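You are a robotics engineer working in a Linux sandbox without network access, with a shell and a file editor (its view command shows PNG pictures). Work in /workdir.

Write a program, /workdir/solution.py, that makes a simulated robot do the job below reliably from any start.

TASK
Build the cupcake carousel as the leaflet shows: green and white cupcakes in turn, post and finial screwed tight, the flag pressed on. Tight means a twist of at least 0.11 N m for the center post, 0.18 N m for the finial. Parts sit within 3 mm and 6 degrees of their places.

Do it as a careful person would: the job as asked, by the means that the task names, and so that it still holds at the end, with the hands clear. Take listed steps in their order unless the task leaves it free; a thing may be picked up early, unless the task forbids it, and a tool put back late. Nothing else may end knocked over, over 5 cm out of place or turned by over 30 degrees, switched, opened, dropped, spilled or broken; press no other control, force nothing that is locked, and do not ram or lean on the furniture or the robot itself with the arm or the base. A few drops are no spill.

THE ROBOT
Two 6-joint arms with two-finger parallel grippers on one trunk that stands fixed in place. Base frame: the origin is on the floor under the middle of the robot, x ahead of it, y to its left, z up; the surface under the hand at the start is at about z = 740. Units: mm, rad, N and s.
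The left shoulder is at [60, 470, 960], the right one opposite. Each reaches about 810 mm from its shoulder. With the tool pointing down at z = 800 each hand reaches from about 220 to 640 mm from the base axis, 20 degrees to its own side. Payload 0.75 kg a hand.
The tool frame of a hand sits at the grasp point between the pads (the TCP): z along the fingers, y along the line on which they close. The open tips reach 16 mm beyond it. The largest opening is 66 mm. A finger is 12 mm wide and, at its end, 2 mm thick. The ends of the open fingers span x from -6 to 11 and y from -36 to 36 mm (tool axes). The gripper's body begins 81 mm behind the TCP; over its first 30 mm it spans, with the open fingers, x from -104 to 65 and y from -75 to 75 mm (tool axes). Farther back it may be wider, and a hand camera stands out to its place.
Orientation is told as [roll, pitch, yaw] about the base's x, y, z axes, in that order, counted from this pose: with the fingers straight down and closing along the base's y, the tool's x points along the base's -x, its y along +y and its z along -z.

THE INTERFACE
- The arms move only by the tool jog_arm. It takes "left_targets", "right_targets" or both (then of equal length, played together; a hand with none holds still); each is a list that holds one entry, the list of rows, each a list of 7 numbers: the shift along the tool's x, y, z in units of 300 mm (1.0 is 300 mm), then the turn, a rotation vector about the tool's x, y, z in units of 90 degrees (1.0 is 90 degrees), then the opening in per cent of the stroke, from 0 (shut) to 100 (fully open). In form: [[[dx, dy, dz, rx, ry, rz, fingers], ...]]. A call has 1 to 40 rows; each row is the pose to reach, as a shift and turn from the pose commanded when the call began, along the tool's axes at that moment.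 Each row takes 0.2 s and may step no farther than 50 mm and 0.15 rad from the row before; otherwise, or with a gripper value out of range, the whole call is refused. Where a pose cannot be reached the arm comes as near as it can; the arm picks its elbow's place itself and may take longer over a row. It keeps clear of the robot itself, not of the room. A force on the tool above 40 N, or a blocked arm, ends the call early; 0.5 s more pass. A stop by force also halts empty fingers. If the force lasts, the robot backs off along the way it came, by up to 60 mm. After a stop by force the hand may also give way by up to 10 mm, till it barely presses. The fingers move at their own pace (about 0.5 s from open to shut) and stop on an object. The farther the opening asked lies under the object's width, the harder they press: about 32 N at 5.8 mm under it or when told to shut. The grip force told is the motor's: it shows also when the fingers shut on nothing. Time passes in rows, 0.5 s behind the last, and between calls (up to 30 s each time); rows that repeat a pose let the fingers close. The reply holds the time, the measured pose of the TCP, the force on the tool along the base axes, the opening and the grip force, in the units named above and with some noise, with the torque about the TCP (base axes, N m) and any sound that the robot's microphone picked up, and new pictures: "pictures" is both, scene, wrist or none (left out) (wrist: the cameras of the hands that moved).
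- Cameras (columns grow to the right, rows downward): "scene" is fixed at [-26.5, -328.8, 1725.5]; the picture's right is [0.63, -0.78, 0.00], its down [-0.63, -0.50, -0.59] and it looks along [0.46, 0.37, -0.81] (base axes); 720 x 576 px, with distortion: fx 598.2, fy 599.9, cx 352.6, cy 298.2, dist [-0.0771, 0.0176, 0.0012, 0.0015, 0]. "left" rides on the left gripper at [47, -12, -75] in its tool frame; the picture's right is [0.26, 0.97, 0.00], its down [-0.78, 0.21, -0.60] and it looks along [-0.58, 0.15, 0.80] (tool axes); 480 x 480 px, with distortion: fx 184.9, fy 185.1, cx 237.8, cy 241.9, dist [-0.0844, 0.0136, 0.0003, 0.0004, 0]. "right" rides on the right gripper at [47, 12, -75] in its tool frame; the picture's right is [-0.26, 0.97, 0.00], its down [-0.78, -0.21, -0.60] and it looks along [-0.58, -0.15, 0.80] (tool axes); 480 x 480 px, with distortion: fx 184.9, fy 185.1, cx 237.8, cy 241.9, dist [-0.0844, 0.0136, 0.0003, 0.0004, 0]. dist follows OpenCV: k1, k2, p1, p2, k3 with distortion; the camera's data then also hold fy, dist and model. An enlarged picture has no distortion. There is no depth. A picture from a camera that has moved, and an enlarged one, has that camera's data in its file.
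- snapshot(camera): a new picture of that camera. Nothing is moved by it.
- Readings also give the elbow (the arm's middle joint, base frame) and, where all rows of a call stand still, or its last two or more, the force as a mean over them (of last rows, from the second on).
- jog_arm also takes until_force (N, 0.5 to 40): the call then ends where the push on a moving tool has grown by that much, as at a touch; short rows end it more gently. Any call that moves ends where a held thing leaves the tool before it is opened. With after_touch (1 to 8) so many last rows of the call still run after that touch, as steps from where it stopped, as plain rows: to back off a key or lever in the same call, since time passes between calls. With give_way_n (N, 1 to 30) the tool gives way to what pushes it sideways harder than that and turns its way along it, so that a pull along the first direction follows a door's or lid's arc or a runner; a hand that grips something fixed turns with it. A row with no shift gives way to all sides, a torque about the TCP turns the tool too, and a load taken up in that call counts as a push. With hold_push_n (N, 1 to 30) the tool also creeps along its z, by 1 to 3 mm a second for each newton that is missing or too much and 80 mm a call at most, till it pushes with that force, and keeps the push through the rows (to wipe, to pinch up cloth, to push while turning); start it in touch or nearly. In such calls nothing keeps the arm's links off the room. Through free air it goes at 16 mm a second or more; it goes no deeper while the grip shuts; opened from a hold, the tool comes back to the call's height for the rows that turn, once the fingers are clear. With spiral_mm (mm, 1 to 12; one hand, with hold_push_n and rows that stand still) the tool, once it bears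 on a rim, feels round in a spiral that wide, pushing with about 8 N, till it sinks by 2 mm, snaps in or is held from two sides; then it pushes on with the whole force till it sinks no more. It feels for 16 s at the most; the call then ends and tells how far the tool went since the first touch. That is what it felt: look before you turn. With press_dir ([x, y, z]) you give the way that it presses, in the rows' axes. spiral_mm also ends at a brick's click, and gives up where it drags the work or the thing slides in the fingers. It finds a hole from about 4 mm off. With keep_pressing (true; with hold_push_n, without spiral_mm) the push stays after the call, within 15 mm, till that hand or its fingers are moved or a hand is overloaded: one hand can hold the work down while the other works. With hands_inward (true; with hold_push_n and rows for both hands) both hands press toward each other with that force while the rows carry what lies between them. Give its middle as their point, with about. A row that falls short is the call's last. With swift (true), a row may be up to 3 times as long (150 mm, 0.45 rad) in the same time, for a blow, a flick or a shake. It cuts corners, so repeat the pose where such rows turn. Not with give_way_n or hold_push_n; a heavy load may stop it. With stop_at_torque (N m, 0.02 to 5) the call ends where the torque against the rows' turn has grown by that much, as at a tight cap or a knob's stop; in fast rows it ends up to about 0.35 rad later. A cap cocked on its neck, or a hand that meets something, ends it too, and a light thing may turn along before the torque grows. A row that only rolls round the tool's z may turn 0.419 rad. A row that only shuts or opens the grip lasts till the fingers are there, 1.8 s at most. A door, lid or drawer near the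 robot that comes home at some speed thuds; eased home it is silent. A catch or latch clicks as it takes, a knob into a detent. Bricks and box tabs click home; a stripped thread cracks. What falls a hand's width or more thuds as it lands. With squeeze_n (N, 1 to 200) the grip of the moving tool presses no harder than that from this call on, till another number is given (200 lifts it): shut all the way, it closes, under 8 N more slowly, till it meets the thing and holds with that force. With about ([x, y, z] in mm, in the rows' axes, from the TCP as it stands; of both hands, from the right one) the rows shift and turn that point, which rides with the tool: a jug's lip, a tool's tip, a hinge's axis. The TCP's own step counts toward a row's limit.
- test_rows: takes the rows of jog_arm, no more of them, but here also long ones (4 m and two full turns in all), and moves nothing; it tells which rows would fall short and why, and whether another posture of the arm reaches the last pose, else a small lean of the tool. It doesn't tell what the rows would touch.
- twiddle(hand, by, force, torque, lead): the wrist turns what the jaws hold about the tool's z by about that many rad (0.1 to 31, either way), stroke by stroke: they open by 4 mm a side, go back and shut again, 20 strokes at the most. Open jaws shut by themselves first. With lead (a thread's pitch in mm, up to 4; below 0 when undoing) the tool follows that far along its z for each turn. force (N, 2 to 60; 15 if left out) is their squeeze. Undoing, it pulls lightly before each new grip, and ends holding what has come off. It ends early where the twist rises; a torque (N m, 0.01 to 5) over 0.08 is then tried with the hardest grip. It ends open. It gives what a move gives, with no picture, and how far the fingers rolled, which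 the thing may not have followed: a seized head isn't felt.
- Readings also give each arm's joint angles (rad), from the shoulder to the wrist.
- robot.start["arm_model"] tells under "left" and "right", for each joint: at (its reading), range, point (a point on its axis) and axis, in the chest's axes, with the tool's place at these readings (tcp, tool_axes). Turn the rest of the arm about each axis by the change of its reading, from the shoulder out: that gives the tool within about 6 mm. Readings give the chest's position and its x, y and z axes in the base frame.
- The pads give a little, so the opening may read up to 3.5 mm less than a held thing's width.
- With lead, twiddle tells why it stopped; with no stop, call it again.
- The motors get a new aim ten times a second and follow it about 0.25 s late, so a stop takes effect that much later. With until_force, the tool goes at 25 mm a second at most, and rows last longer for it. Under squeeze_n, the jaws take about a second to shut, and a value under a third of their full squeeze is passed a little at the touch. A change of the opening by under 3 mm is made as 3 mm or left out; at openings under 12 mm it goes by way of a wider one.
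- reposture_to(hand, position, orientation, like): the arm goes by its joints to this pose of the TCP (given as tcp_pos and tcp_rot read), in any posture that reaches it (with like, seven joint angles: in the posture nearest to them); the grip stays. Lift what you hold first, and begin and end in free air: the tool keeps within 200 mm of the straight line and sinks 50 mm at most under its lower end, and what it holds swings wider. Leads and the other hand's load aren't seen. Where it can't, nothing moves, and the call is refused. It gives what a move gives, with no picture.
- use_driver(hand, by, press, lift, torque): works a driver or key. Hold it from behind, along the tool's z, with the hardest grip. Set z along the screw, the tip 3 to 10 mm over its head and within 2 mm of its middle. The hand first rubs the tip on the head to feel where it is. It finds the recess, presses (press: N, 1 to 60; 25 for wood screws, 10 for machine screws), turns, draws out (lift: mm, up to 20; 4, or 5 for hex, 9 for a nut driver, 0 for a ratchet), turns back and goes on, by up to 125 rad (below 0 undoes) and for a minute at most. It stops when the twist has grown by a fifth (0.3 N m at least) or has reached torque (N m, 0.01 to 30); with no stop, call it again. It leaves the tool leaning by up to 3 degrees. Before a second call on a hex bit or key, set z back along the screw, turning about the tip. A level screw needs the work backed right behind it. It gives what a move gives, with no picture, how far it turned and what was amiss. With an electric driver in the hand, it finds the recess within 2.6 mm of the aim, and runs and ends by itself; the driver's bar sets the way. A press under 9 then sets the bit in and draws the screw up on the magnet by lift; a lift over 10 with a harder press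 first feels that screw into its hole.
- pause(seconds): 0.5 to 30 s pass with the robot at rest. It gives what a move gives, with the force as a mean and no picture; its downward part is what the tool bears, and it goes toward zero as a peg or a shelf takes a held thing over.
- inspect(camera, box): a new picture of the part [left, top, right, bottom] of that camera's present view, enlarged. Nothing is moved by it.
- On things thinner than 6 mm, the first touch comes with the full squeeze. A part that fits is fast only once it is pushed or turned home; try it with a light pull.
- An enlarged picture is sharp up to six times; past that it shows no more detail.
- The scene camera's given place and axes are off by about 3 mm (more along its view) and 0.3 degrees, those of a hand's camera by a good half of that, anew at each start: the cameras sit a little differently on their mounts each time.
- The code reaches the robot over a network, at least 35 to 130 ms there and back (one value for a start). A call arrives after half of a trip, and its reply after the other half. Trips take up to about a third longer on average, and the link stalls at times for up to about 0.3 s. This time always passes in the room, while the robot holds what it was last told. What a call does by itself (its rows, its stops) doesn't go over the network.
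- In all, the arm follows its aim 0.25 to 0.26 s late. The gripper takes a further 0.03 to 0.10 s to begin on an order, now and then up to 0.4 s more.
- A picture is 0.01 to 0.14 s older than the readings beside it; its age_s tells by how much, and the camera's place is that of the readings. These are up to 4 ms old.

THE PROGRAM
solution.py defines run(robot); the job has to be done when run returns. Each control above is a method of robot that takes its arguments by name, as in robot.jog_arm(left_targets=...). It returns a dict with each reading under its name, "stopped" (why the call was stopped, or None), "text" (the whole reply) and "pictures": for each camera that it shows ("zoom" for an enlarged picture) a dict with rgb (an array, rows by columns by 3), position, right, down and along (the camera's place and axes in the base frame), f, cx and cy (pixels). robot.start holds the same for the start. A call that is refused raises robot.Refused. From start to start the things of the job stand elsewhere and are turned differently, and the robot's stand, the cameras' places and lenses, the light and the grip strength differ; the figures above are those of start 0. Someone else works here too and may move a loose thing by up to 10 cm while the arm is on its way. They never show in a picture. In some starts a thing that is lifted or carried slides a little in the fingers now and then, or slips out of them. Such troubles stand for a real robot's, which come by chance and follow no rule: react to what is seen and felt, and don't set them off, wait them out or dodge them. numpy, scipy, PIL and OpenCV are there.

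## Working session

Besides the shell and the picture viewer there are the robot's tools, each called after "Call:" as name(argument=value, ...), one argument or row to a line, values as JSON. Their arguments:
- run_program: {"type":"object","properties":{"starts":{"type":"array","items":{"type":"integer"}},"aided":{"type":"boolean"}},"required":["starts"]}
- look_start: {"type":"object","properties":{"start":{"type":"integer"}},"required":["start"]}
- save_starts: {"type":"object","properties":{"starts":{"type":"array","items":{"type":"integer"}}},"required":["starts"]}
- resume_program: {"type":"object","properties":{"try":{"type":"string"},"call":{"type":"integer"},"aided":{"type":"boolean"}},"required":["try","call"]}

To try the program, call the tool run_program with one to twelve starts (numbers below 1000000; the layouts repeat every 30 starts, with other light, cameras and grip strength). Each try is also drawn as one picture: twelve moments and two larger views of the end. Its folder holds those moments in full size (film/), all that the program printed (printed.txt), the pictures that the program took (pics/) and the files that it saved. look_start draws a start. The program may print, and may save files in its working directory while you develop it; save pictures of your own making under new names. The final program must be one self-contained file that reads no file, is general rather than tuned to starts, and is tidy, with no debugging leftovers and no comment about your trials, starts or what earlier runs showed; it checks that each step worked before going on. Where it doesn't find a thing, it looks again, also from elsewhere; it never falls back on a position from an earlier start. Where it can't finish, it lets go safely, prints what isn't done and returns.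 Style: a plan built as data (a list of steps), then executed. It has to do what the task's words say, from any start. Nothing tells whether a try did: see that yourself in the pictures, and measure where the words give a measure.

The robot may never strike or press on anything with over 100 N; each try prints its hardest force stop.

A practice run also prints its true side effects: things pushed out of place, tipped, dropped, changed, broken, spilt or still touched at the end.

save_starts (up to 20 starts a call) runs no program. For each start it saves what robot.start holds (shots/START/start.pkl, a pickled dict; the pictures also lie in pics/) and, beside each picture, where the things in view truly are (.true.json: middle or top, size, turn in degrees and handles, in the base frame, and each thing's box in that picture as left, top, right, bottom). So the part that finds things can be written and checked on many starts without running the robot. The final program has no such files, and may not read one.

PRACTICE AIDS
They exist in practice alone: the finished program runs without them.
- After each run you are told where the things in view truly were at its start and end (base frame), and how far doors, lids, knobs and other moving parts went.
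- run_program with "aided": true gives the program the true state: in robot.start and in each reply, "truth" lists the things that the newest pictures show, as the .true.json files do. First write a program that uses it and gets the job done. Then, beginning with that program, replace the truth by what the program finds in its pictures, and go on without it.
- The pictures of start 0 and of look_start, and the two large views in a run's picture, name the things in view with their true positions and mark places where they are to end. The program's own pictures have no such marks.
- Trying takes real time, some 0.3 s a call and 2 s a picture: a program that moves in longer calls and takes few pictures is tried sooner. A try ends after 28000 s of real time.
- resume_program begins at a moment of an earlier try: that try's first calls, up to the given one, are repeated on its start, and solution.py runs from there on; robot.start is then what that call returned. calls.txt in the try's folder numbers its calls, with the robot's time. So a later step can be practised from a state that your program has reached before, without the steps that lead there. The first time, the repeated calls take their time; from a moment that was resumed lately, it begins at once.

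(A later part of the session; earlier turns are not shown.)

```bash
cd /workdir && cat dev/d_parts.py dev/e_find.py dev/a_geom.py
```

```text
# ---------------------------------------------------------------- the parts (z counts from a part's foot)

TABLE = 740.0
SIXTHS = np.arange(6) * 60 * DEG
SOCKETS, RINGS = 100 * level(SIXTHS), 67 * level(SIXTHS + 30 * DEG)


@dataclass(frozen=True, eq=False)
class Kind:
    name: str
    shape: Shape
    solids: list  # cylinders (x, y, radius, foot, top) that cover it
    probes: list  # points (x, y, z, material) that show its colours
    stand: float = TABLE  # the height of its foot where it waits
    holds: tuple = ()  # heights at which it may be taken, each with how far beyond the TCP that point then lies
    width: float = 0.0  # its width there
    squeeze: float = 200.0
    weight: float = 0.3
    period: float = 0.0  # the turn that maps it on itself; 0 if it is round
    lying: tuple = ()  # the height of its middle and the slant of its axis when it lies on its side
    play: float = 7.0  # the room left beside each finger when it is taken

    @property
    def slender(self):
        return self.solids[0][2] < 0.15 * max(top for *_, top in self.solids)


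def edge(points, material, inside):
    """Marks along a line where a patch of a material ends; inside is a point of that patch."""
    points = np.array(points, float)
    middles, tangents = (points[1:] + points[:-1]) / 2, unit(np.diff(points, axis=0))
    outward = unit(np.cross(tangents, np.cross(middles - inside, tangents)))
    return np.c_[middles, tangents, outward, np.full(len(middles), material)]


def ring(radius, height, material, offset=0.0):
    return [(x, y, height, material) for x, y, _ in radius * level(SIXTHS + offset)]


def canopy_marks():
    marks = []
    for angle, hole in zip(SIXTHS, SOCKETS + 15 * Z):
        marks.append(edge(hole + 4.6 * level(np.linspace(0, 2 * np.pi, 30)), HOLE, hole))
        border = np.linspace(86 * X + 15.3 * Z, 22 * X + 49.6 * Z, 70)
        inside = carry(spun(angle + 30 * DEG), border[35])
        marks += [edge(carry(spun(angle + side * DEG), border), GREEN, inside) for side in (15, 45)]
    return np.vstack(marks)


def cupcake(name, frosting, cake):
    shape = Shape([(0, 0, WHITE, [(0, 0), (15.2, 0), (20.6, 22), (0, 22)]),
                   (0, 0, cake, [(0, 22), (20.6, 22), (21.1, 24.5), (19.6, 28.5), (14, 32.5), (0, 32.5)]),
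                   (0, 0, frosting, [(0, 33), (15.7, 33), (17.2, 36), (15.5, 41), (4, 53), (0, 53)])],
                  roughness=0.7)
    probes = ring(7, 44, frosting) + ring(33, 0, WOOD)[::2]
    return Kind(name, shape, [(0, 0, 21, 0, 34), (0, 0, 16, 34, 53)], probes, holds=((25, 3), (26, 10)), width=42, squeeze=3.5,
                weight=0.2, lying=(20, 103 * DEG))


BASE = Kind(
    "base",
    Shape([(0, 0, WHITE, [(0, -15), (114.6, -15), (114.6, -1.5), (113.1, 0), (0, 0)])]
          + [(x, y, BRASS, [(17, 0), (19.1, 0), (22.85, 8.1), (20.45, 8.1), (17, 0), (19.1, 0)]) for x, y, _ in RINGS]
          + [(x, y, BRASS, [(0, 0), (7.65, 0), (7.65, 17.6), (6.95, 18.3), (0, 18.3)]) for x, y, _ in SOCKETS]),
    [(0, 0, 115, -20, 0)] + [(x, y, 23, 0, 8) for x, y, _ in RINGS] + [(x, y, 8, 0, 18) for x, y, _ in SOCKETS],
    ring(30, 0, WHITE) + ring(104, 0, WHITE, 30 * DEG) + ring(100, 12, BRASS) + ring(87, 5, BRASS, 30 * DEG),
    stand=760, period=60 * DEG)
POST = Kind(
    "center post",
    Shape([(0, 0, BRASS, [(0, 0), (9.9, 0), (9.9, 153), (5.9, 153), (5.9, 173.5), (4.6, 175), (0, 175)]),
           (0, 0, STEEL, [(0, 175), (4, 175), (4, 182.4), (3.2, 183.2), (0, 183.2)])]),
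    [(0, 0, 10, 0, 153), (0, 0, 6, 153, 183)], [(0, 0, z, BRASS) for z in (15, 50, 85, 120, 145, 162)],
    stand=750, holds=((135, 0), (110, 8)), width=20, weight=2.0, lying=(10, 90 * DEG))
DRUM = Kind(
    "drum",
    Shape([(0, 0, GREEN, [(0, 0), (20.8, 0), (20.8, 7), (18.5, 9), (0, 9)]),
           (0, 0, MIRROR, [(0, 9), (19.5, 9), (19.5, 111), (0, 111)]),
           (0, 0, GREEN, [(0, 111), (18.5, 111), (20.8, 113), (20.8, 120), (0, 120)])]),
    [(0, 0, 21, 0, 120)], ring(16, 119, GREEN) + ring(19, 4, GREEN)[::2],
    holds=((95, 0), (60, 4), (110, 8)), width=40, squeeze=20, weight=0.8, lying=(21, 90 * DEG))
GREEN_CUPCAKE, WHITE_CUPCAKE = cupcake("green cupcake", GREEN, CAKE), cupcake("white cupcake", WHITE, DARK)
POLE = Kind(
    "pole",
    Shape([(0, 0, BRASS, [(0, 0), (1, 0), (2.6, 1.3), (3.5, 4), (3.5, 16), (5.65, 16), (5.65, 116), (3.5, 116),
                          (3.5, 128), (2.6, 130.7), (1, 132), (0, 132)])]),
    [(0, 0, 6, 0, 132)], [(0, 0, z, BRASS) for z in (25, 45, 65, 85, 105, 120)],
    stand=744, holds=((100, 3), (80, 12)), width=11.5, weight=0.5, lying=(6, 90 * DEG))
CANOPY = Kind(
    "canopy",
    Shape([(0, 0, WHITE, [(0, 12), (115.3, 12), (115.3, 15), (88, 15), (17.8, 50), (0, 50)]),
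           (0, 0, BRASS, [(0, 50), (17.8, 50), (17.8, 68), (0, 68)])], canopy_marks()),
    [(0, 0, 116, 0, 16), (0, 0, 82, 16, 24), (0, 0, 66, 24, 32), (0, 0, 50, 32, 40), (0, 0, 34, 40, 47),
     (0, 0, 18, 47, 68)],
    [(0, 0, 62, BRASS)] * 2 + ring(68, 25, GREEN, 30 * DEG) + ring(68, 25, WHITE) + ring(105, 15, WHITE, 30 * DEG),
    holds=((61, 8),), width=36, weight=2.0, period=60 * DEG)
FINIAL = Kind(
    "finial",
    Shape([(0, 0, BRASS, [(0, 0), (13.1, 0), (13.1, 8.9), (10.2, 9.4), (10.2, 10.1), (11.9, 11.6), (13.6, 14.7),
                          (13.6, 17.5), (11.6, 22.4), (2.5, 26.6), (2.5, 35), (1.3, 36.8), (0, 36.8)])]),
    [(0, 0, 13.5, 0, 24), (0, 0, 3, 24, 37)], [(0, 0, 12, BRASS)] + ring(8, 5, BRASS)[::2] + ring(8, 17, BRASS)[1::2],
    holds=((16, 6),), width=27, weight=0.6, lying=(13.4, 83 * DEG), play=5.5)
FLAG = Kind(
    "flag",
    Shape([(0, 0, PALE, [(0, 0), (6.5, 0), (6.5, 15), (2.15, 18), (2.15, 54.4), (3, 56.9), (1, 60), (0, 60)])],
          np.vstack([edge(np.linspace((3, 0, z), (37.5, 0, 43), 35), ORANGE, (14, 0, 43)) for z in (33.2, 52.8)]),
          roughness=0.35),
    [(0, 0, 6.5, 0, 17), (0, 0, 3, 17, 60), (10, 0, 5, 35, 52), (20, 0, 5, 38, 49), (32, 0, 5, 41, 46)],
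    [(0, 0, 11, WHITE), (8, 0, 43, ORANGE), (0, 0, 6, WHITE), (16, 0, 43, ORANGE)] + ring(16, 0, WOOD)[::2],
    stand=750, holds=((12, 8), (9, 12)), width=13, weight=0.1, period=2 * np.pi, lying=(6.2, 94 * DEG))
STOCK = {CANOPY: 1, DRUM: 1, POST: 1, POLE: 6, GREEN_CUPCAKE: 3, WHITE_CUPCAKE: 3, FLAG: 1, FINIAL: 1}


# ---------------------------------------------------------------- finding parts

class Placed:
    """A pose that rides on a parent's and that a fit may change."""

    def __init__(self, offset=np.eye(4), parent=None):
        self.offset, self.parent, self.change = offset, parent, np.zeros(6)

    @property
    def pose(self):
        local = self.offset @ nudge(self.change)
        return local if self.parent is None else self.parent.pose @ local

    def ride_on(self, parent, pose=None):
        pose = self.pose if pose is None else pose
        self.parent, self.change[:] = parent, 0
        self.offset = pose if parent is None else inverse(parent.pose) @ pose

    def keep_change(self):
        self.ride_on(self.parent)


class Part(Placed):
    def __init__(self, kind, pose):
        super().__init__(pose)
        self.kind, self.done = kind, False
        self.caught = False  # by a thread or a push fit, so that it can't be lifted
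        self.fast = False  # screwed tight or snapped on

    @property
    def lying(self):
        return slant(self.pose) > 45 * DEG

    @property
    def middle(self):
        return carry(self.pose, self.kind.shape.middle)

    def freedom(self, shift, rise=0.0, tilt=0.0, spin=0.15):
        """How far its pose may be off, as an unknown of a fit."""
        lying = self.lying and self.parent is None
        up = np.arange(3) == (np.abs(self.pose[2, :2]).argmax() if lying else 2)
        turns = np.where(up, spin, tilt + 0.05 * lying) * [1, 1, bool(self.kind.period)]
        return self.change, [*np.where(up, rise + 2 * lying, shift), *turns]

    def gap_to(self, others):
        """The room between it and other parts, roughly."""
        own = balls_of(self.kind)
        return (distances(carry(self.pose, own[:, :3]), solids_of(others)) - own[:, 3:]).min(initial=1000)

    def hull(self):
        return carry(self.pose, np.vstack([(x, y, z) + radius * level(np.arange(12) * 30 * DEG)
                                           for x, y, radius, *ends in self.kind.solids for z in ends]))


@functools.lru_cache(None)
def balls_of(kind):
    """Balls (x, y, z, radius) that stand for a part: rings of them for a wide piece, a row for a slim one."""
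    balls = []
    for x, y, radius, foot, top in kind.solids:
        inset = min(radius, (top - foot) / 2)
        heights = np.linspace(foot + inset, top - inset, int((top - foot) / (radius + 8)) + 1)
        if radius < 25:
            balls += [(x, y, z, radius) for z in heights]
        else:
            count = int(radius / 4)
            rim = (radius - 9) * level(np.arange(count) * 2 * np.pi / count)
            balls += [(x + dx, y + dy, z, 9) for z in heights for dx, dy, _ in rim]
    return np.array(balls, float)


def solids_of(parts):
    """Rows of middle, axis, radius and half length of the cylinders that cover the parts."""
    return np.array([(*carry(pose, (x, y, (foot + top) / 2)), *pose[:3, 2], radius, (top - foot) / 2)
                     for part in parts for pose in [part.pose]
                     for x, y, radius, foot, top in part.kind.solids]).reshape(-1, 8)


def distances(points, solids):
    """From each point to each cylinder; below zero inside it."""
    middles, axes = solids[:, :3], solids[:, 3:6]
    along = points @ axes.T - (middles * axes).sum(1)
    square = (points ** 2).sum(-1)[..., None] - 2 * points @ middles.T + (middles ** 2).sum(1) - along ** 2
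    side, end = np.sqrt(np.maximum(square, 0)) - solids[:, 6], np.abs(along) - solids[:, 7]
    return np.hypot(np.maximum(side, 0), np.maximum(end, 0)) + np.minimum(np.maximum(side, end), 0)


def resting_poses(kind, lying):
    """The ways in which a kind may rest on the table's point (0, 0)."""
    if lying:
        height, tilt = kind.lying
        count = 12 if kind.shape.radius < 40 else 36
        sides = spun(np.array([90, -90] if kind is FLAG else [0]) * DEG)
        return (spun(np.arange(count) * 2 * np.pi / count) @ frame(Z * (TABLE + height), about(1, tilt))
                @ frame(-kind.shape.middle) @ sides[:, None]).reshape(-1, 4, 4)
    count = {0: 1, 60 * DEG: 8}.get(kind.period, 18)
    return spun(np.arange(count) * kind.period / count) @ frame(Z * kind.stand)


def likeness(views, fresh, kind, rest, places):
    """How well the colours fit a kind at each of these places, from 0 to 1; only fresh pixels count."""
    probes = [probe for probe in kind.probes if probe[3] != WOOD or slant(rest) < 0.1]
    backs = [inverse(view.pose) for view in views]
    total, alive = np.zeros(len(places)), np.arange(len(places))
    for count, (*point, material) in enumerate(probes, 1):
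        votes, seen = 0.02, 0.1
        for view, back, unexplained in zip(views, backs, fresh):
            local = np.float32(carry(back, places[alive] + carry(rest, point)))
            pixels = view.pixels(local)
            weight = view.sees(pixels, unexplained) * np.minimum(view.focal[0] / length(local), 1) ** 2
            votes, seen = votes + view.sample(view.map(material, True), pixels) * weight / 1000, seen + weight
        total[alive] += votes / seen
        alive = alive[total[alive] > 0.3 * count - 0.06 * (count - 1) ** 1.2 - 0.05]
    return total / len(probes)


def find(views, kind, count, known, area, lying=False):
    """The likeliest parts of a kind that the views show in an area, besides the known ones, with their scores."""
    step = 7 if kind.shape.wide else 5
    (x0, y0), (x1, y1) = area
    places = np.array(np.meshgrid(np.arange(x0, x1, step), np.arange(y0, y1, step), 0.0)).reshape(3, -1).T
    fresh = [view.open.copy() for view in views]
    for (view, unexplained), part in itertools.product(zip(views, fresh), known):
        view.mask(part.hull(), unexplained)
    rests = resting_poses(kind, lying)
    scores = np.array([likeness(views, fresh, kind, rest, places) for rest in rests])
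    best, candidates = scores.max(0), []
    for _ in range(60):
        index = best.argmax()
        if best[index] < 0.25 or len(candidates) >= 2 * count + 5 or sum(score > 0.45 for score, _ in candidates) > count:
            break
        ways = scores[:, index].argmax() - np.arange(0, len(rests), 2 if len(rests) < 15 else len(rests) // 2)
        parts = [Part(kind, frame(places[index]) @ rests[way]) for way in ways]
        if parts[0].gap_to(known) > -8:
            sharpest = sorted(views, key=lambda view: -view.sharpness(places[index] + TABLE * Z))[:6]
            rated = [(agreement(fit(sharpest, [part], [part.freedom(8)], (7, 3, 2), known)[:, 0]), part) for part in parts]
            match, part = max(rated, key=lambda pair: pair[0])
            candidates.append((match * np.sqrt(best[index]), part))
        best[length(places - places[index]) < max(kind.solids[0][2], 14)] = 0
    found = []
    for score, part in sorted(candidates, key=lambda pair: -pair[0]):
        if part.gap_to([*known, *(other for _, other in found)]) > -5:
            part.keep_change()
            found.append((score, part))
    return found[:count]
import collections
import contextlib
import functools
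import itertools
from dataclasses import dataclass

import cv2
import numpy as np
from scipy.sparse.csgraph import dijkstra
from scipy.spatial import ConvexHull
from scipy.spatial.transform import Rotation

# ---------------------------------------------------------------- geometry (mm and rad; poses are 4 x 4)

X, Y, Z = np.eye(3)
DEG = np.pi / 180
TOOL_DOWN = np.diag([-1.0, 1.0, -1.0])


def length(vectors):
    return np.linalg.norm(vectors, axis=-1)


def unit(vectors):
    return vectors / length(vectors)[..., None]


def turn(vector):
    return cv2.Rodrigues(np.asarray(vector, float))[0]


def about(axis, angles):
    """Rotations about the x, y or z axis (0, 1 or 2)."""
    i, j = (axis + 1) % 3, (axis + 2) % 3
    rotations = np.zeros(np.shape(angles) + (3, 3))
    rotations[..., axis, axis] = 1
    rotations[..., i, i] = rotations[..., j, j] = np.cos(angles)
    rotations[..., j, i], rotations[..., i, j] = np.sin(angles), -np.sin(angles)
    return rotations


def frame(position=(0, 0, 0), rotation=np.eye(3)):
    pose = np.zeros(np.broadcast_shapes(np.shape(position)[:-1], rotation.shape[:-2]) + (4, 4))
    pose[..., :3, :3], pose[..., :3, 3], pose[..., 3, 3] = rotation, position, 1
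    return pose


def inverse(pose):
    return frame(-pose[:3, :3].T @ pose[:3, 3], pose[:3, :3].T)


def carry(poses, points):
    """Points given in a pose's axes, in the axes that the pose is given in."""
    origin = poses[..., None, :3, 3] if poses.ndim > 2 else poses[:3, 3]
    return np.asarray(points, float) @ np.swapaxes(poses[..., :3, :3], -1, -2) + origin


def nudge(change):
    """The pose made of a shift (first three numbers) and a turn (last three)."""
    return frame(change[:3], turn(change[3:]))


def change_of(pose):
    return np.r_[pose[:3, 3], Rotation.from_matrix(pose[:3, :3]).as_rotvec()]


def raised(pose, height):
    return frame(np.multiply.outer(height, Z)) @ pose


def spun(angles):
    return frame(rotation=about(2, angles))


def heading(vectors):
    return np.arctan2(vectors[..., 1], vectors[..., 0])


def level(angles):
    return about(2, angles)[..., 0]


def wrap(angle, period=2 * np.pi):
    return (angle + period / 2) % period - period / 2


def slant(pose):
    """The angle between a part's axis and the vertical."""
    return np.arccos(np.clip(pose[2, 2], -1, 1))


def swing(start, end):
    """The shortest rotation that takes one direction into another."""
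    axis = np.cross(start, end)
    return turn(axis / max(length(axis), 1e-12) * np.arctan2(length(axis), start @ end))


def tool_axes(bearing, lean):
    """Fingers pointing down and leaning towards a bearing; they close along a level line."""
    return about(2, bearing) @ about(1, -lean) @ TOOL_DOWN


def blend(start, end, count):
    """Evenly spaced poses after start, up to end."""
    change = change_of(inverse(start) @ end)
    return np.array([start @ nudge(change * share) for share in np.arange(1, count + 1) / count])
```

```bash
cd /workdir && cat dev/b_vision.py
```

```text
# ---------------------------------------------------------------- pictures and outlines

BRASS, WHITE, PALE, GREEN, STEEL, HOLE, CAKE, DARK, ORANGE, WOOD, MIRROR, NOTHING = range(12)


class Shape:
    """Turned pieces (x, y, material, [(radius, height), ...]) and marks drawn on them, true to so many mm."""

    def __init__(self, pieces, marks=np.zeros((0, 10)), roughness=0.25):
        faces, rims = [], []
        for x, y, material, profile in pieces:
            profile = np.array(profile, float)
            steps = np.diff(profile, axis=0)
            normals = unit(np.c_[steps[:, 1], -steps[:, 0]])
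            for (r0, z0), (r1, z1) in zip(profile, profile[1:]):
                faces.append((x, y, r0, z0, r1, z1 + 0.01 * (z1 == z0), material))
            for k in range(1, len(profile) - 1):
                rims.append((x, y, *profile[k], *normals[k - 1], *normals[k], material))
        self.faces, self.rims, self.marks, self.roughness = np.array(faces), np.array(rims), marks, roughness
        r0, z0, r1, z1 = self.faces.T[2:6]
        self.middle = Z * np.average((z0 + z1) / 2, weights=(z1 - z0) * (r0 * r0 + r0 * r1 + r1 * r1))
        self.radius, self.wide = np.hypot(r0.max(), np.abs(z0 - self.middle[2]).max()), r0.max() > 50

    def cast(self, eye, rays):
        """Distance and material of the first surface along each unit ray."""
        x, y, r0, z0, r1, z1, material = self.faces.T
        slope = (r1 - r0) / (z1 - z0)
        ex, ey, er = eye[0] - x, eye[1] - y, r0 + slope * (eye[2] - z0)
        dx, dy, dz = rays.T[:, :, None]
        a = dx * dx + dy * dy - (slope * dz) ** 2
        b = dx * ex + dy * ey - slope * dz * er
        square = b * b - a * (ex * ex + ey * ey - er * er)
        root = np.sqrt(np.maximum(square, 0))
        nearest = np.full(a.shape, np.inf)
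        for distance in ((-b - root) / a, (-b + root) / a):
            z = eye[2] + distance * dz
            hit = (square > 0) & (distance > 0) & ((z - z0) * (z - z1) <= 0)
            nearest = np.where(hit, np.minimum(nearest, distance), nearest)
        distance = nearest.min(1)
        return distance, np.where(np.isfinite(distance), material[nearest.argmin(1)], NOTHING)

    def outline(self, eye, spacing):
        """Rows of point, tangent, outward direction and material along the silhouette, so many rad apart."""
        def spread(table, spans, middles, least):
            counts = np.clip(np.round(spans / (spacing * length(middles - eye))), least, 150).astype(int)
            owner = np.repeat(np.arange(len(table)), counts)
            return table[owner].T, (np.arange(len(owner)) - (np.cumsum(counts) - counts)[owner] + 0.5) / counts[owner]

        walls = self.faces[self.faces[:, 5] > self.faces[:, 3]]
        (x, y, r0, z0, r1, z1, material), share = spread(walls, length(walls[:, 4:6] - walls[:, 2:4]),
                                                         walls[:, [0, 1, 3]], 0)
        axis = np.c_[x, y, z0]
        cosine = (r0 + (eye[2] - z0) * (r1 - r0) / (z1 - z0)) / length((eye - axis)[:, :2])
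        rows = [self.marks[::max(1, int(spacing * length(eye)))]]
        for side in (-1, 1):
            out = level(heading(eye - axis) + side * np.arccos(np.clip(cosine, -1, 1)))
            up = out * (r1 - r0)[:, None] + np.outer(z1 - z0, Z)
            normal = out * (z1 - z0)[:, None] - np.outer(r1 - r0, Z)
            rows.append(np.c_[axis + out * r0[:, None] + up * share[:, None], unit(up), unit(normal),
                              material][np.abs(cosine) < 1])
        (x, y, r, z, out0, up0, out1, up1, material), share = spread(self.rims, 2 * np.pi * self.rims[:, 2],
                                                                     self.rims[:, [0, 1, 3]], 8)
        out = level(2 * np.pi * share)
        points = np.c_[x, y, z] + out * r[:, None]
        below, above = out * out0[:, None] + np.outer(up0, Z), out * out1[:, None] + np.outer(up1, Z)
        seen = ((eye - points) * below).sum(1) * ((eye - points) * above).sum(1) < 0
        rows = np.vstack(rows + [np.c_[points, np.cross(Z, out), unit(below + above), material][seen]])
        return rows[rows[:, 9] != MIRROR]


def ramp(values, low, high):
    return np.clip((values - low) / (high - low), 0, 1)


class View:
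    """A picture, its camera model, and maps of how much each pixel looks like a material."""

    def __init__(self, picture, camera):
        self.camera, self.angles, self.change = camera, camera.arm.angles if camera.arm else None, np.zeros(6)
        self.focal = np.array([picture["f"], picture.get("fy", picture["f"])])
        self.centre = np.array([picture["cx"], picture["cy"]])
        self.distortion = np.array(picture.get("dist", np.zeros(5)), float)
        self.size = np.array(picture["rgb"].shape[1::-1])
        self.rgb = cv2.GaussianBlur(np.uint8(picture["rgb"]), (0, 0), 0.8)
        self.open = np.pad(np.ones(self.size[::-1] - 8, np.uint8), 4)
        self.maps, self.screens = {}, []

    @property
    def pose(self):
        return self.camera.pose_at(self.angles) @ nudge(self.change)

    def freedom(self, shift, tilt):
        """How far its pose may be off, as an unknown of a fit."""
        return self.change, [shift] * 3 + [tilt] * 3

    def map(self, material, absolute=False):
        """In thousandths: a map that falls across a material's edge or, if absolute, is 1 on it and else 0."""
        if (material, absolute) not in self.maps:
            red, green, blue = cv2.split(np.log(self.rgb / np.float32(self.camera.tint) + 4))
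            warm, leafy, yellow = red - blue, green - red, green - blue
            falling = {
                BRASS: lambda: np.minimum(warm, 1.8) + 0.5 * np.minimum(leafy + 0.3, 0),
                WHITE: lambda: 0.7 * blue - 0.6 * np.abs(warm) - 0.6 * np.abs(leafy),
                GREEN: lambda: 1.2 * np.clip(leafy, -0.1, 0.9),
                STEEL: lambda: -np.abs(warm),
                HOLE: lambda: -0.7 * green,
                CAKE: lambda: 0.6 * green + yellow,
                DARK: lambda: -0.7 * green,
                ORANGE: lambda: 0.5 * warm - leafy,
            }
            showing = {
                BRASS: lambda: ramp(yellow, 0.45, 0.75) * ramp(leafy, 0.15, 0) * ramp(leafy, -0.9, -0.65),
                WHITE: lambda: ramp(np.abs(warm) + np.abs(leafy), 0.45, 0.25) * ramp(green, 4.4, 4.8),
                GREEN: lambda: ramp(leafy, 0.2, 0.5),
                ORANGE: lambda: ramp(leafy, -0.45, -0.7) * ramp(warm, 0.9, 1.3),
                WOOD: lambda: ramp(warm, 0.2, 0.35) * ramp(leafy, -0.05, -0.15) * ramp(yellow, 0.7, 0.5),
            }
            formula = (showing if absolute else falling)[WHITE if material == PALE else material]
            self.maps[material, absolute] = np.int16(1000 * formula())
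        return self.maps[material, absolute]

    def pixels(self, points):
        """Pixels of points given in the camera's own axes."""
        flat = np.clip(points[..., :2] / np.maximum(points[..., 2:], 1.0), -9, 9)
        if self.distortion.any():
            k1, k2, p1, p2, _ = self.distortion
            x, y = flat[..., 0], flat[..., 1]
            r2 = x * x + y * y
            gain = 1 + k1 * r2 + k2 * r2 * r2
            flat = np.stack([x * gain + 2 * p1 * x * y + p2 * (r2 + 2 * x * x),
                             y * gain + p1 * (r2 + 2 * y * y) + 2 * p2 * x * y], -1)
        return flat * self.focal + self.centre

    def project(self, points):
        return self.pixels(carry(inverse(self.pose), points))

    def sharpness(self, point):
        """Pixels for each mm at a point; 0 if it is hidden."""
        return self.sees(self.project([point]))[0] * self.focal[0] / length(point - self.pose[:3, 3])

    def mask(self, body, image=None):
        """Leaves out the pixels in which the hull of these points shows."""
        local = carry(inverse(self.pose), body)
        local = local[local[:, 2] > 6]
        if len(local) > 2:
            flat = local[:, :2] / local[:, 2:]
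            flat /= np.maximum(length(flat) / 4, 1)[:, None]
            hull = cv2.convexHull(np.float32(flat))[:, 0]
            border = np.linspace(hull, np.roll(hull, -1, 0), 6, axis=1).reshape(-1, 2)
            outline = np.int32(self.pixels(100 * np.c_[border, np.ones(len(border))]))
            cv2.fillPoly(self.open if image is None else image, [outline], 0)

    def screen(self, body):
        """Notes that the hull of these points hides what lies behind it."""
        self.mask(body)
        self.screens.append(ConvexHull(carry(inverse(self.pose), body)).equations)

    def shows(self, points):
        """Whether points, given in the camera's own axes, are in the picture and behind no screen."""
        pixels = self.pixels(points)
        shown = (points[:, 2] > 8) & ((pixels > 4) & (pixels < self.size - 4)).all(1)
        doubtful = np.flatnonzero(shown & ~self.sees(pixels))
        for planes in self.screens if len(doubtful) else ():
            rates = points[doubtful] @ planes[:, :3].T
            crossings = -planes[:, 3] / rates
            shown[doubtful] &= np.where(rates < 0, crossings, 0).max(1) > np.where(rates > 0, crossings, 1).min(1)
        return shown

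    def sees(self, pixels, image=None):
        column, row = np.clip(pixels, 0, self.size - 1).astype(int).T
        return (self.open if image is None else image)[row, column].T > 0

    @staticmethod
    def sample(image, pixels):
        count = pixels.size // 2
        grid = np.resize(np.float32(pixels), (count // 1000 + 1, 1000, 2))
        values = cv2.remap(image, grid, None, cv2.INTER_LINEAR, borderMode=cv2.BORDER_REPLICATE)
        return np.float32(values.reshape(-1, *image.shape[2:])[:count].reshape(pixels.shape[:-1] + image.shape[2:]))


class Outline:
    """The edges that a shape should show in a view, and where the picture has them."""

    def __init__(self, view, shape, pose, others=()):
        self.view = view
        eye = inverse(pose)[:3, 3]
        rows = shape.outline(eye, (6 if shape.wide else 4) / view.focal[0])
        rows = rows[view.shows(carry(pose, rows[:, :3]))]
        rays = rows[:, :3] - eye
        across = unit(np.cross(rays, rows[:, 3:6]))
        facing = (across * rows[:, 6:9]).sum(1)
        across *= np.sign(facing)[:, None]
        scale, keep = view.focal[0] / length(rays), np.abs(facing) > 0.25
        for gap in (1.0, 3.5):
            beside = unit(rays + across * (gap / scale)[:, None]) @ pose[:3, :3].T
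            for other, other_pose in [(shape, pose), *others]:
                middle = carry(other_pose, other.middle)
                near = np.flatnonzero(keep & (length(np.cross(beside, middle)) < other.radius))
                if len(near):
                    back = inverse(other_pose)
                    depth, material = other.cast(back[:3, 3], beside[near] @ back[:3, :3].T)
                    keep[near] = (material != rows[near, 9]) & (depth > length(rays[near]) - 3 * gap / scale[near] - 1.5)
        self.points, self.material, self.scale = rows[keep, :3], rows[keep, 9].astype(int), scale[keep]
        self.pixels = view.pixels(carry(pose, self.points))
        motion = np.stack([view.pixels(carry(pose, self.points + 0.01 * axis)) - self.pixels for axis in (X, Y, Z)], 1)
        self.normals = unit(np.einsum("na,nab->nb", rows[keep, 3:6], motion))[:, ::-1] * [1, -1]
        self.normals *= np.sign(np.einsum("na,nab,nb->n", across[keep], motion, self.normals))[:, None]
        gradient = np.einsum("nab,nb->na", motion, self.normals) / 0.01
        self.jacobian = np.c_[gradient, np.cross(self.points, gradient)]
        self.noise = np.hypot(0.7, shape.roughness * self.scale)
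        self.misses = self.weight = np.zeros(len(self.points))
        self.reach = 3

    def search(self, millimetres):
        """Looks for each edge that near to where it should be."""
        if not len(self.points):
            return
        view = self.view
        self.reach = reach = int(np.clip(millimetres * np.median(self.scale), 3, 40))
        offsets = np.arange(-reach - 4, reach + 5.0)
        lines = self.pixels[:, None] + offsets[:, None] * self.normals[:, None]
        strips = np.array([lines + side * self.normals[:, None, ::-1] * [1, -1] for side in (-1.5, 0, 1.5)])
        looks = np.zeros(strips.shape[1:3])
        for material in np.unique(self.material):
            own = self.material == material
            looks[own] = view.sample(view.map(material), strips[:, own]).mean(0) / 1000
        inside = (looks[:, 2:-6] + looks[:, 3:-5]) / 2
        drop = inside - (looks[:, 5:-3] + looks[:, 6:-2]) / 2
        drop = np.where(self.material[:, None] == PALE, np.maximum(drop, -0.7 * drop) * ramp(inside, 2.0, 2.4), drop)
        best = (np.minimum(drop, 0.4 + 0.3 * drop) * np.exp(-0.5 * (offsets[4:-4] / (reach + 1.0)) ** 2)).argmax(1)
        rows = np.arange(len(best))
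        near = view.sample(view.rgb, strips[:, rows[:, None], best[:, None] + np.arange(1, 8)]).mean(0)
        outer, contrast = near[:, -1] / view.camera.tint, (near[:, 0] - near[:, -1]) / view.camera.tint
        share = ((near / view.camera.tint - outer[:, None]) * contrast[:, None]).sum(2) / ((contrast ** 2).sum(1)[:, None] + 1)
        self.misses = -offsets[best + 4] - np.clip(np.clip(share, 0, 1).sum(1) - 3.5, -1.5, 1.5)
        on_robot = (outer.max(1) < 62) & (outer.max(1) + 6 < 1.3 * (outer.min(1) + 6)) & view.sees(self.pixels)
        self.weight = ramp(drop[rows, best], 0.08, 0.28) * ~on_robot

    def matched(self):
        return float((self.weight * (np.abs(self.misses) < 2 * self.noise)).sum())

    def best_slide(self, reach):
        """The shift in the picture, of so many pixels at most, that fits the edges best."""
        step = max(1.0, reach / 14)
        grid = np.arange(-reach, reach + 0.1, step)
        slides = np.array(list(itertools.product(grid, grid)))
        total = -1e-3 * length(slides)
        for material in np.unique(self.material):
            own = np.flatnonzero(self.material == material)
            looks = cv2.GaussianBlur(self.view.map(material), (0, 0), 0.6 * step)
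            pixels, gap = self.pixels[own] + slides[:, None], (1.5 + 0.6 * step) * self.normals[own]
            drop = self.view.sample(looks, pixels - gap) - self.view.sample(looks, pixels + gap)
            total += np.clip(drop / 1000, -0.3, 0.5).sum(1)
        return slides[total.argmax()]


def fit(views, parts, unknowns, reaches, others=()):
    """Lays the parts' outlines on the views' edges by changing the unknowns in place.

    An unknown is a vector that the poses depend on, with its likely size. The outlines are searched within each
    reach (mm) in turn. Returns them, by view and part.
    """
    sizes = np.concatenate([size for _, size in unknowns]).astype(float)
    free = np.flatnonzero(sizes)
    values = np.concatenate([vector for vector, _ in unknowns])

    def poses_at(values, things):
        for (vector, _), piece in zip(unknowns, np.split(values, np.cumsum([len(v) for v, _ in unknowns]))):
            vector[:] = piece
        return np.array([inverse(view.pose) for view in views])[:, None] @ np.array([thing.pose for thing in things])

    def effect(index):
        step = back @ poses_at(values + 1e-3 * sizes * (np.arange(len(sizes)) == index), parts)
        return 1e3 * step[..., [0, 1, 2, 2, 0, 1], [3, 3, 3, 1, 2, 0]]

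    back = np.linalg.inv(poses_at(values, parts))
    effects = np.stack([effect(index) for index in free], -1)
    things = list(parts) + [other for other in others if other not in parts]
    for reach in reaches:
        outlines = np.empty((len(views), len(parts)), object)
        for row, poses in enumerate(poses_at(values, things)):
            placed = [(thing.kind.shape, pose) for thing, pose in zip(things, poses)]
            for column in range(len(parts)):
                outline = outlines[row, column] = Outline(views[row], *placed[column],
                                                          placed[:column] + placed[column + 1:])
                outline.search(reach)
        for strictness in (1, 2, 4):
            curvature, slope, jacobians = np.eye(len(free)), values[free] / sizes[free], []
            for outline, effect_on in zip(outlines.flat, effects.reshape(-1, 6, len(free))):
                tolerance = np.maximum(outline.reach / strictness, 1.2 * outline.noise)
                weight = outline.weight / (1 + (outline.misses / tolerance) ** 2) ** 2
                weight /= np.maximum(outline.noise, outline.reach / 4) ** 2 * (1 + outline.weight.sum() / 40)
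                jacobians.append(outline.jacobian @ effect_on)
                curvature += (jacobians[-1].T * weight) @ jacobians[-1]
                slope += (jacobians[-1].T * weight) @ outline.misses
            step = -np.linalg.solve(curvature, slope)
            values[free] += step * sizes[free]
            for outline, jacobian in zip(outlines.flat, jacobians):
                outline.misses = outline.misses + jacobian @ step
    poses_at(values, parts)
    return outlines


def agreement(outlines):
    """The share of the outlines' points that lie on edges of the pictures."""
    return sum(outline.matched() for outline in outlines) / (sum(len(outline.points) for outline in outlines) + 12)
```

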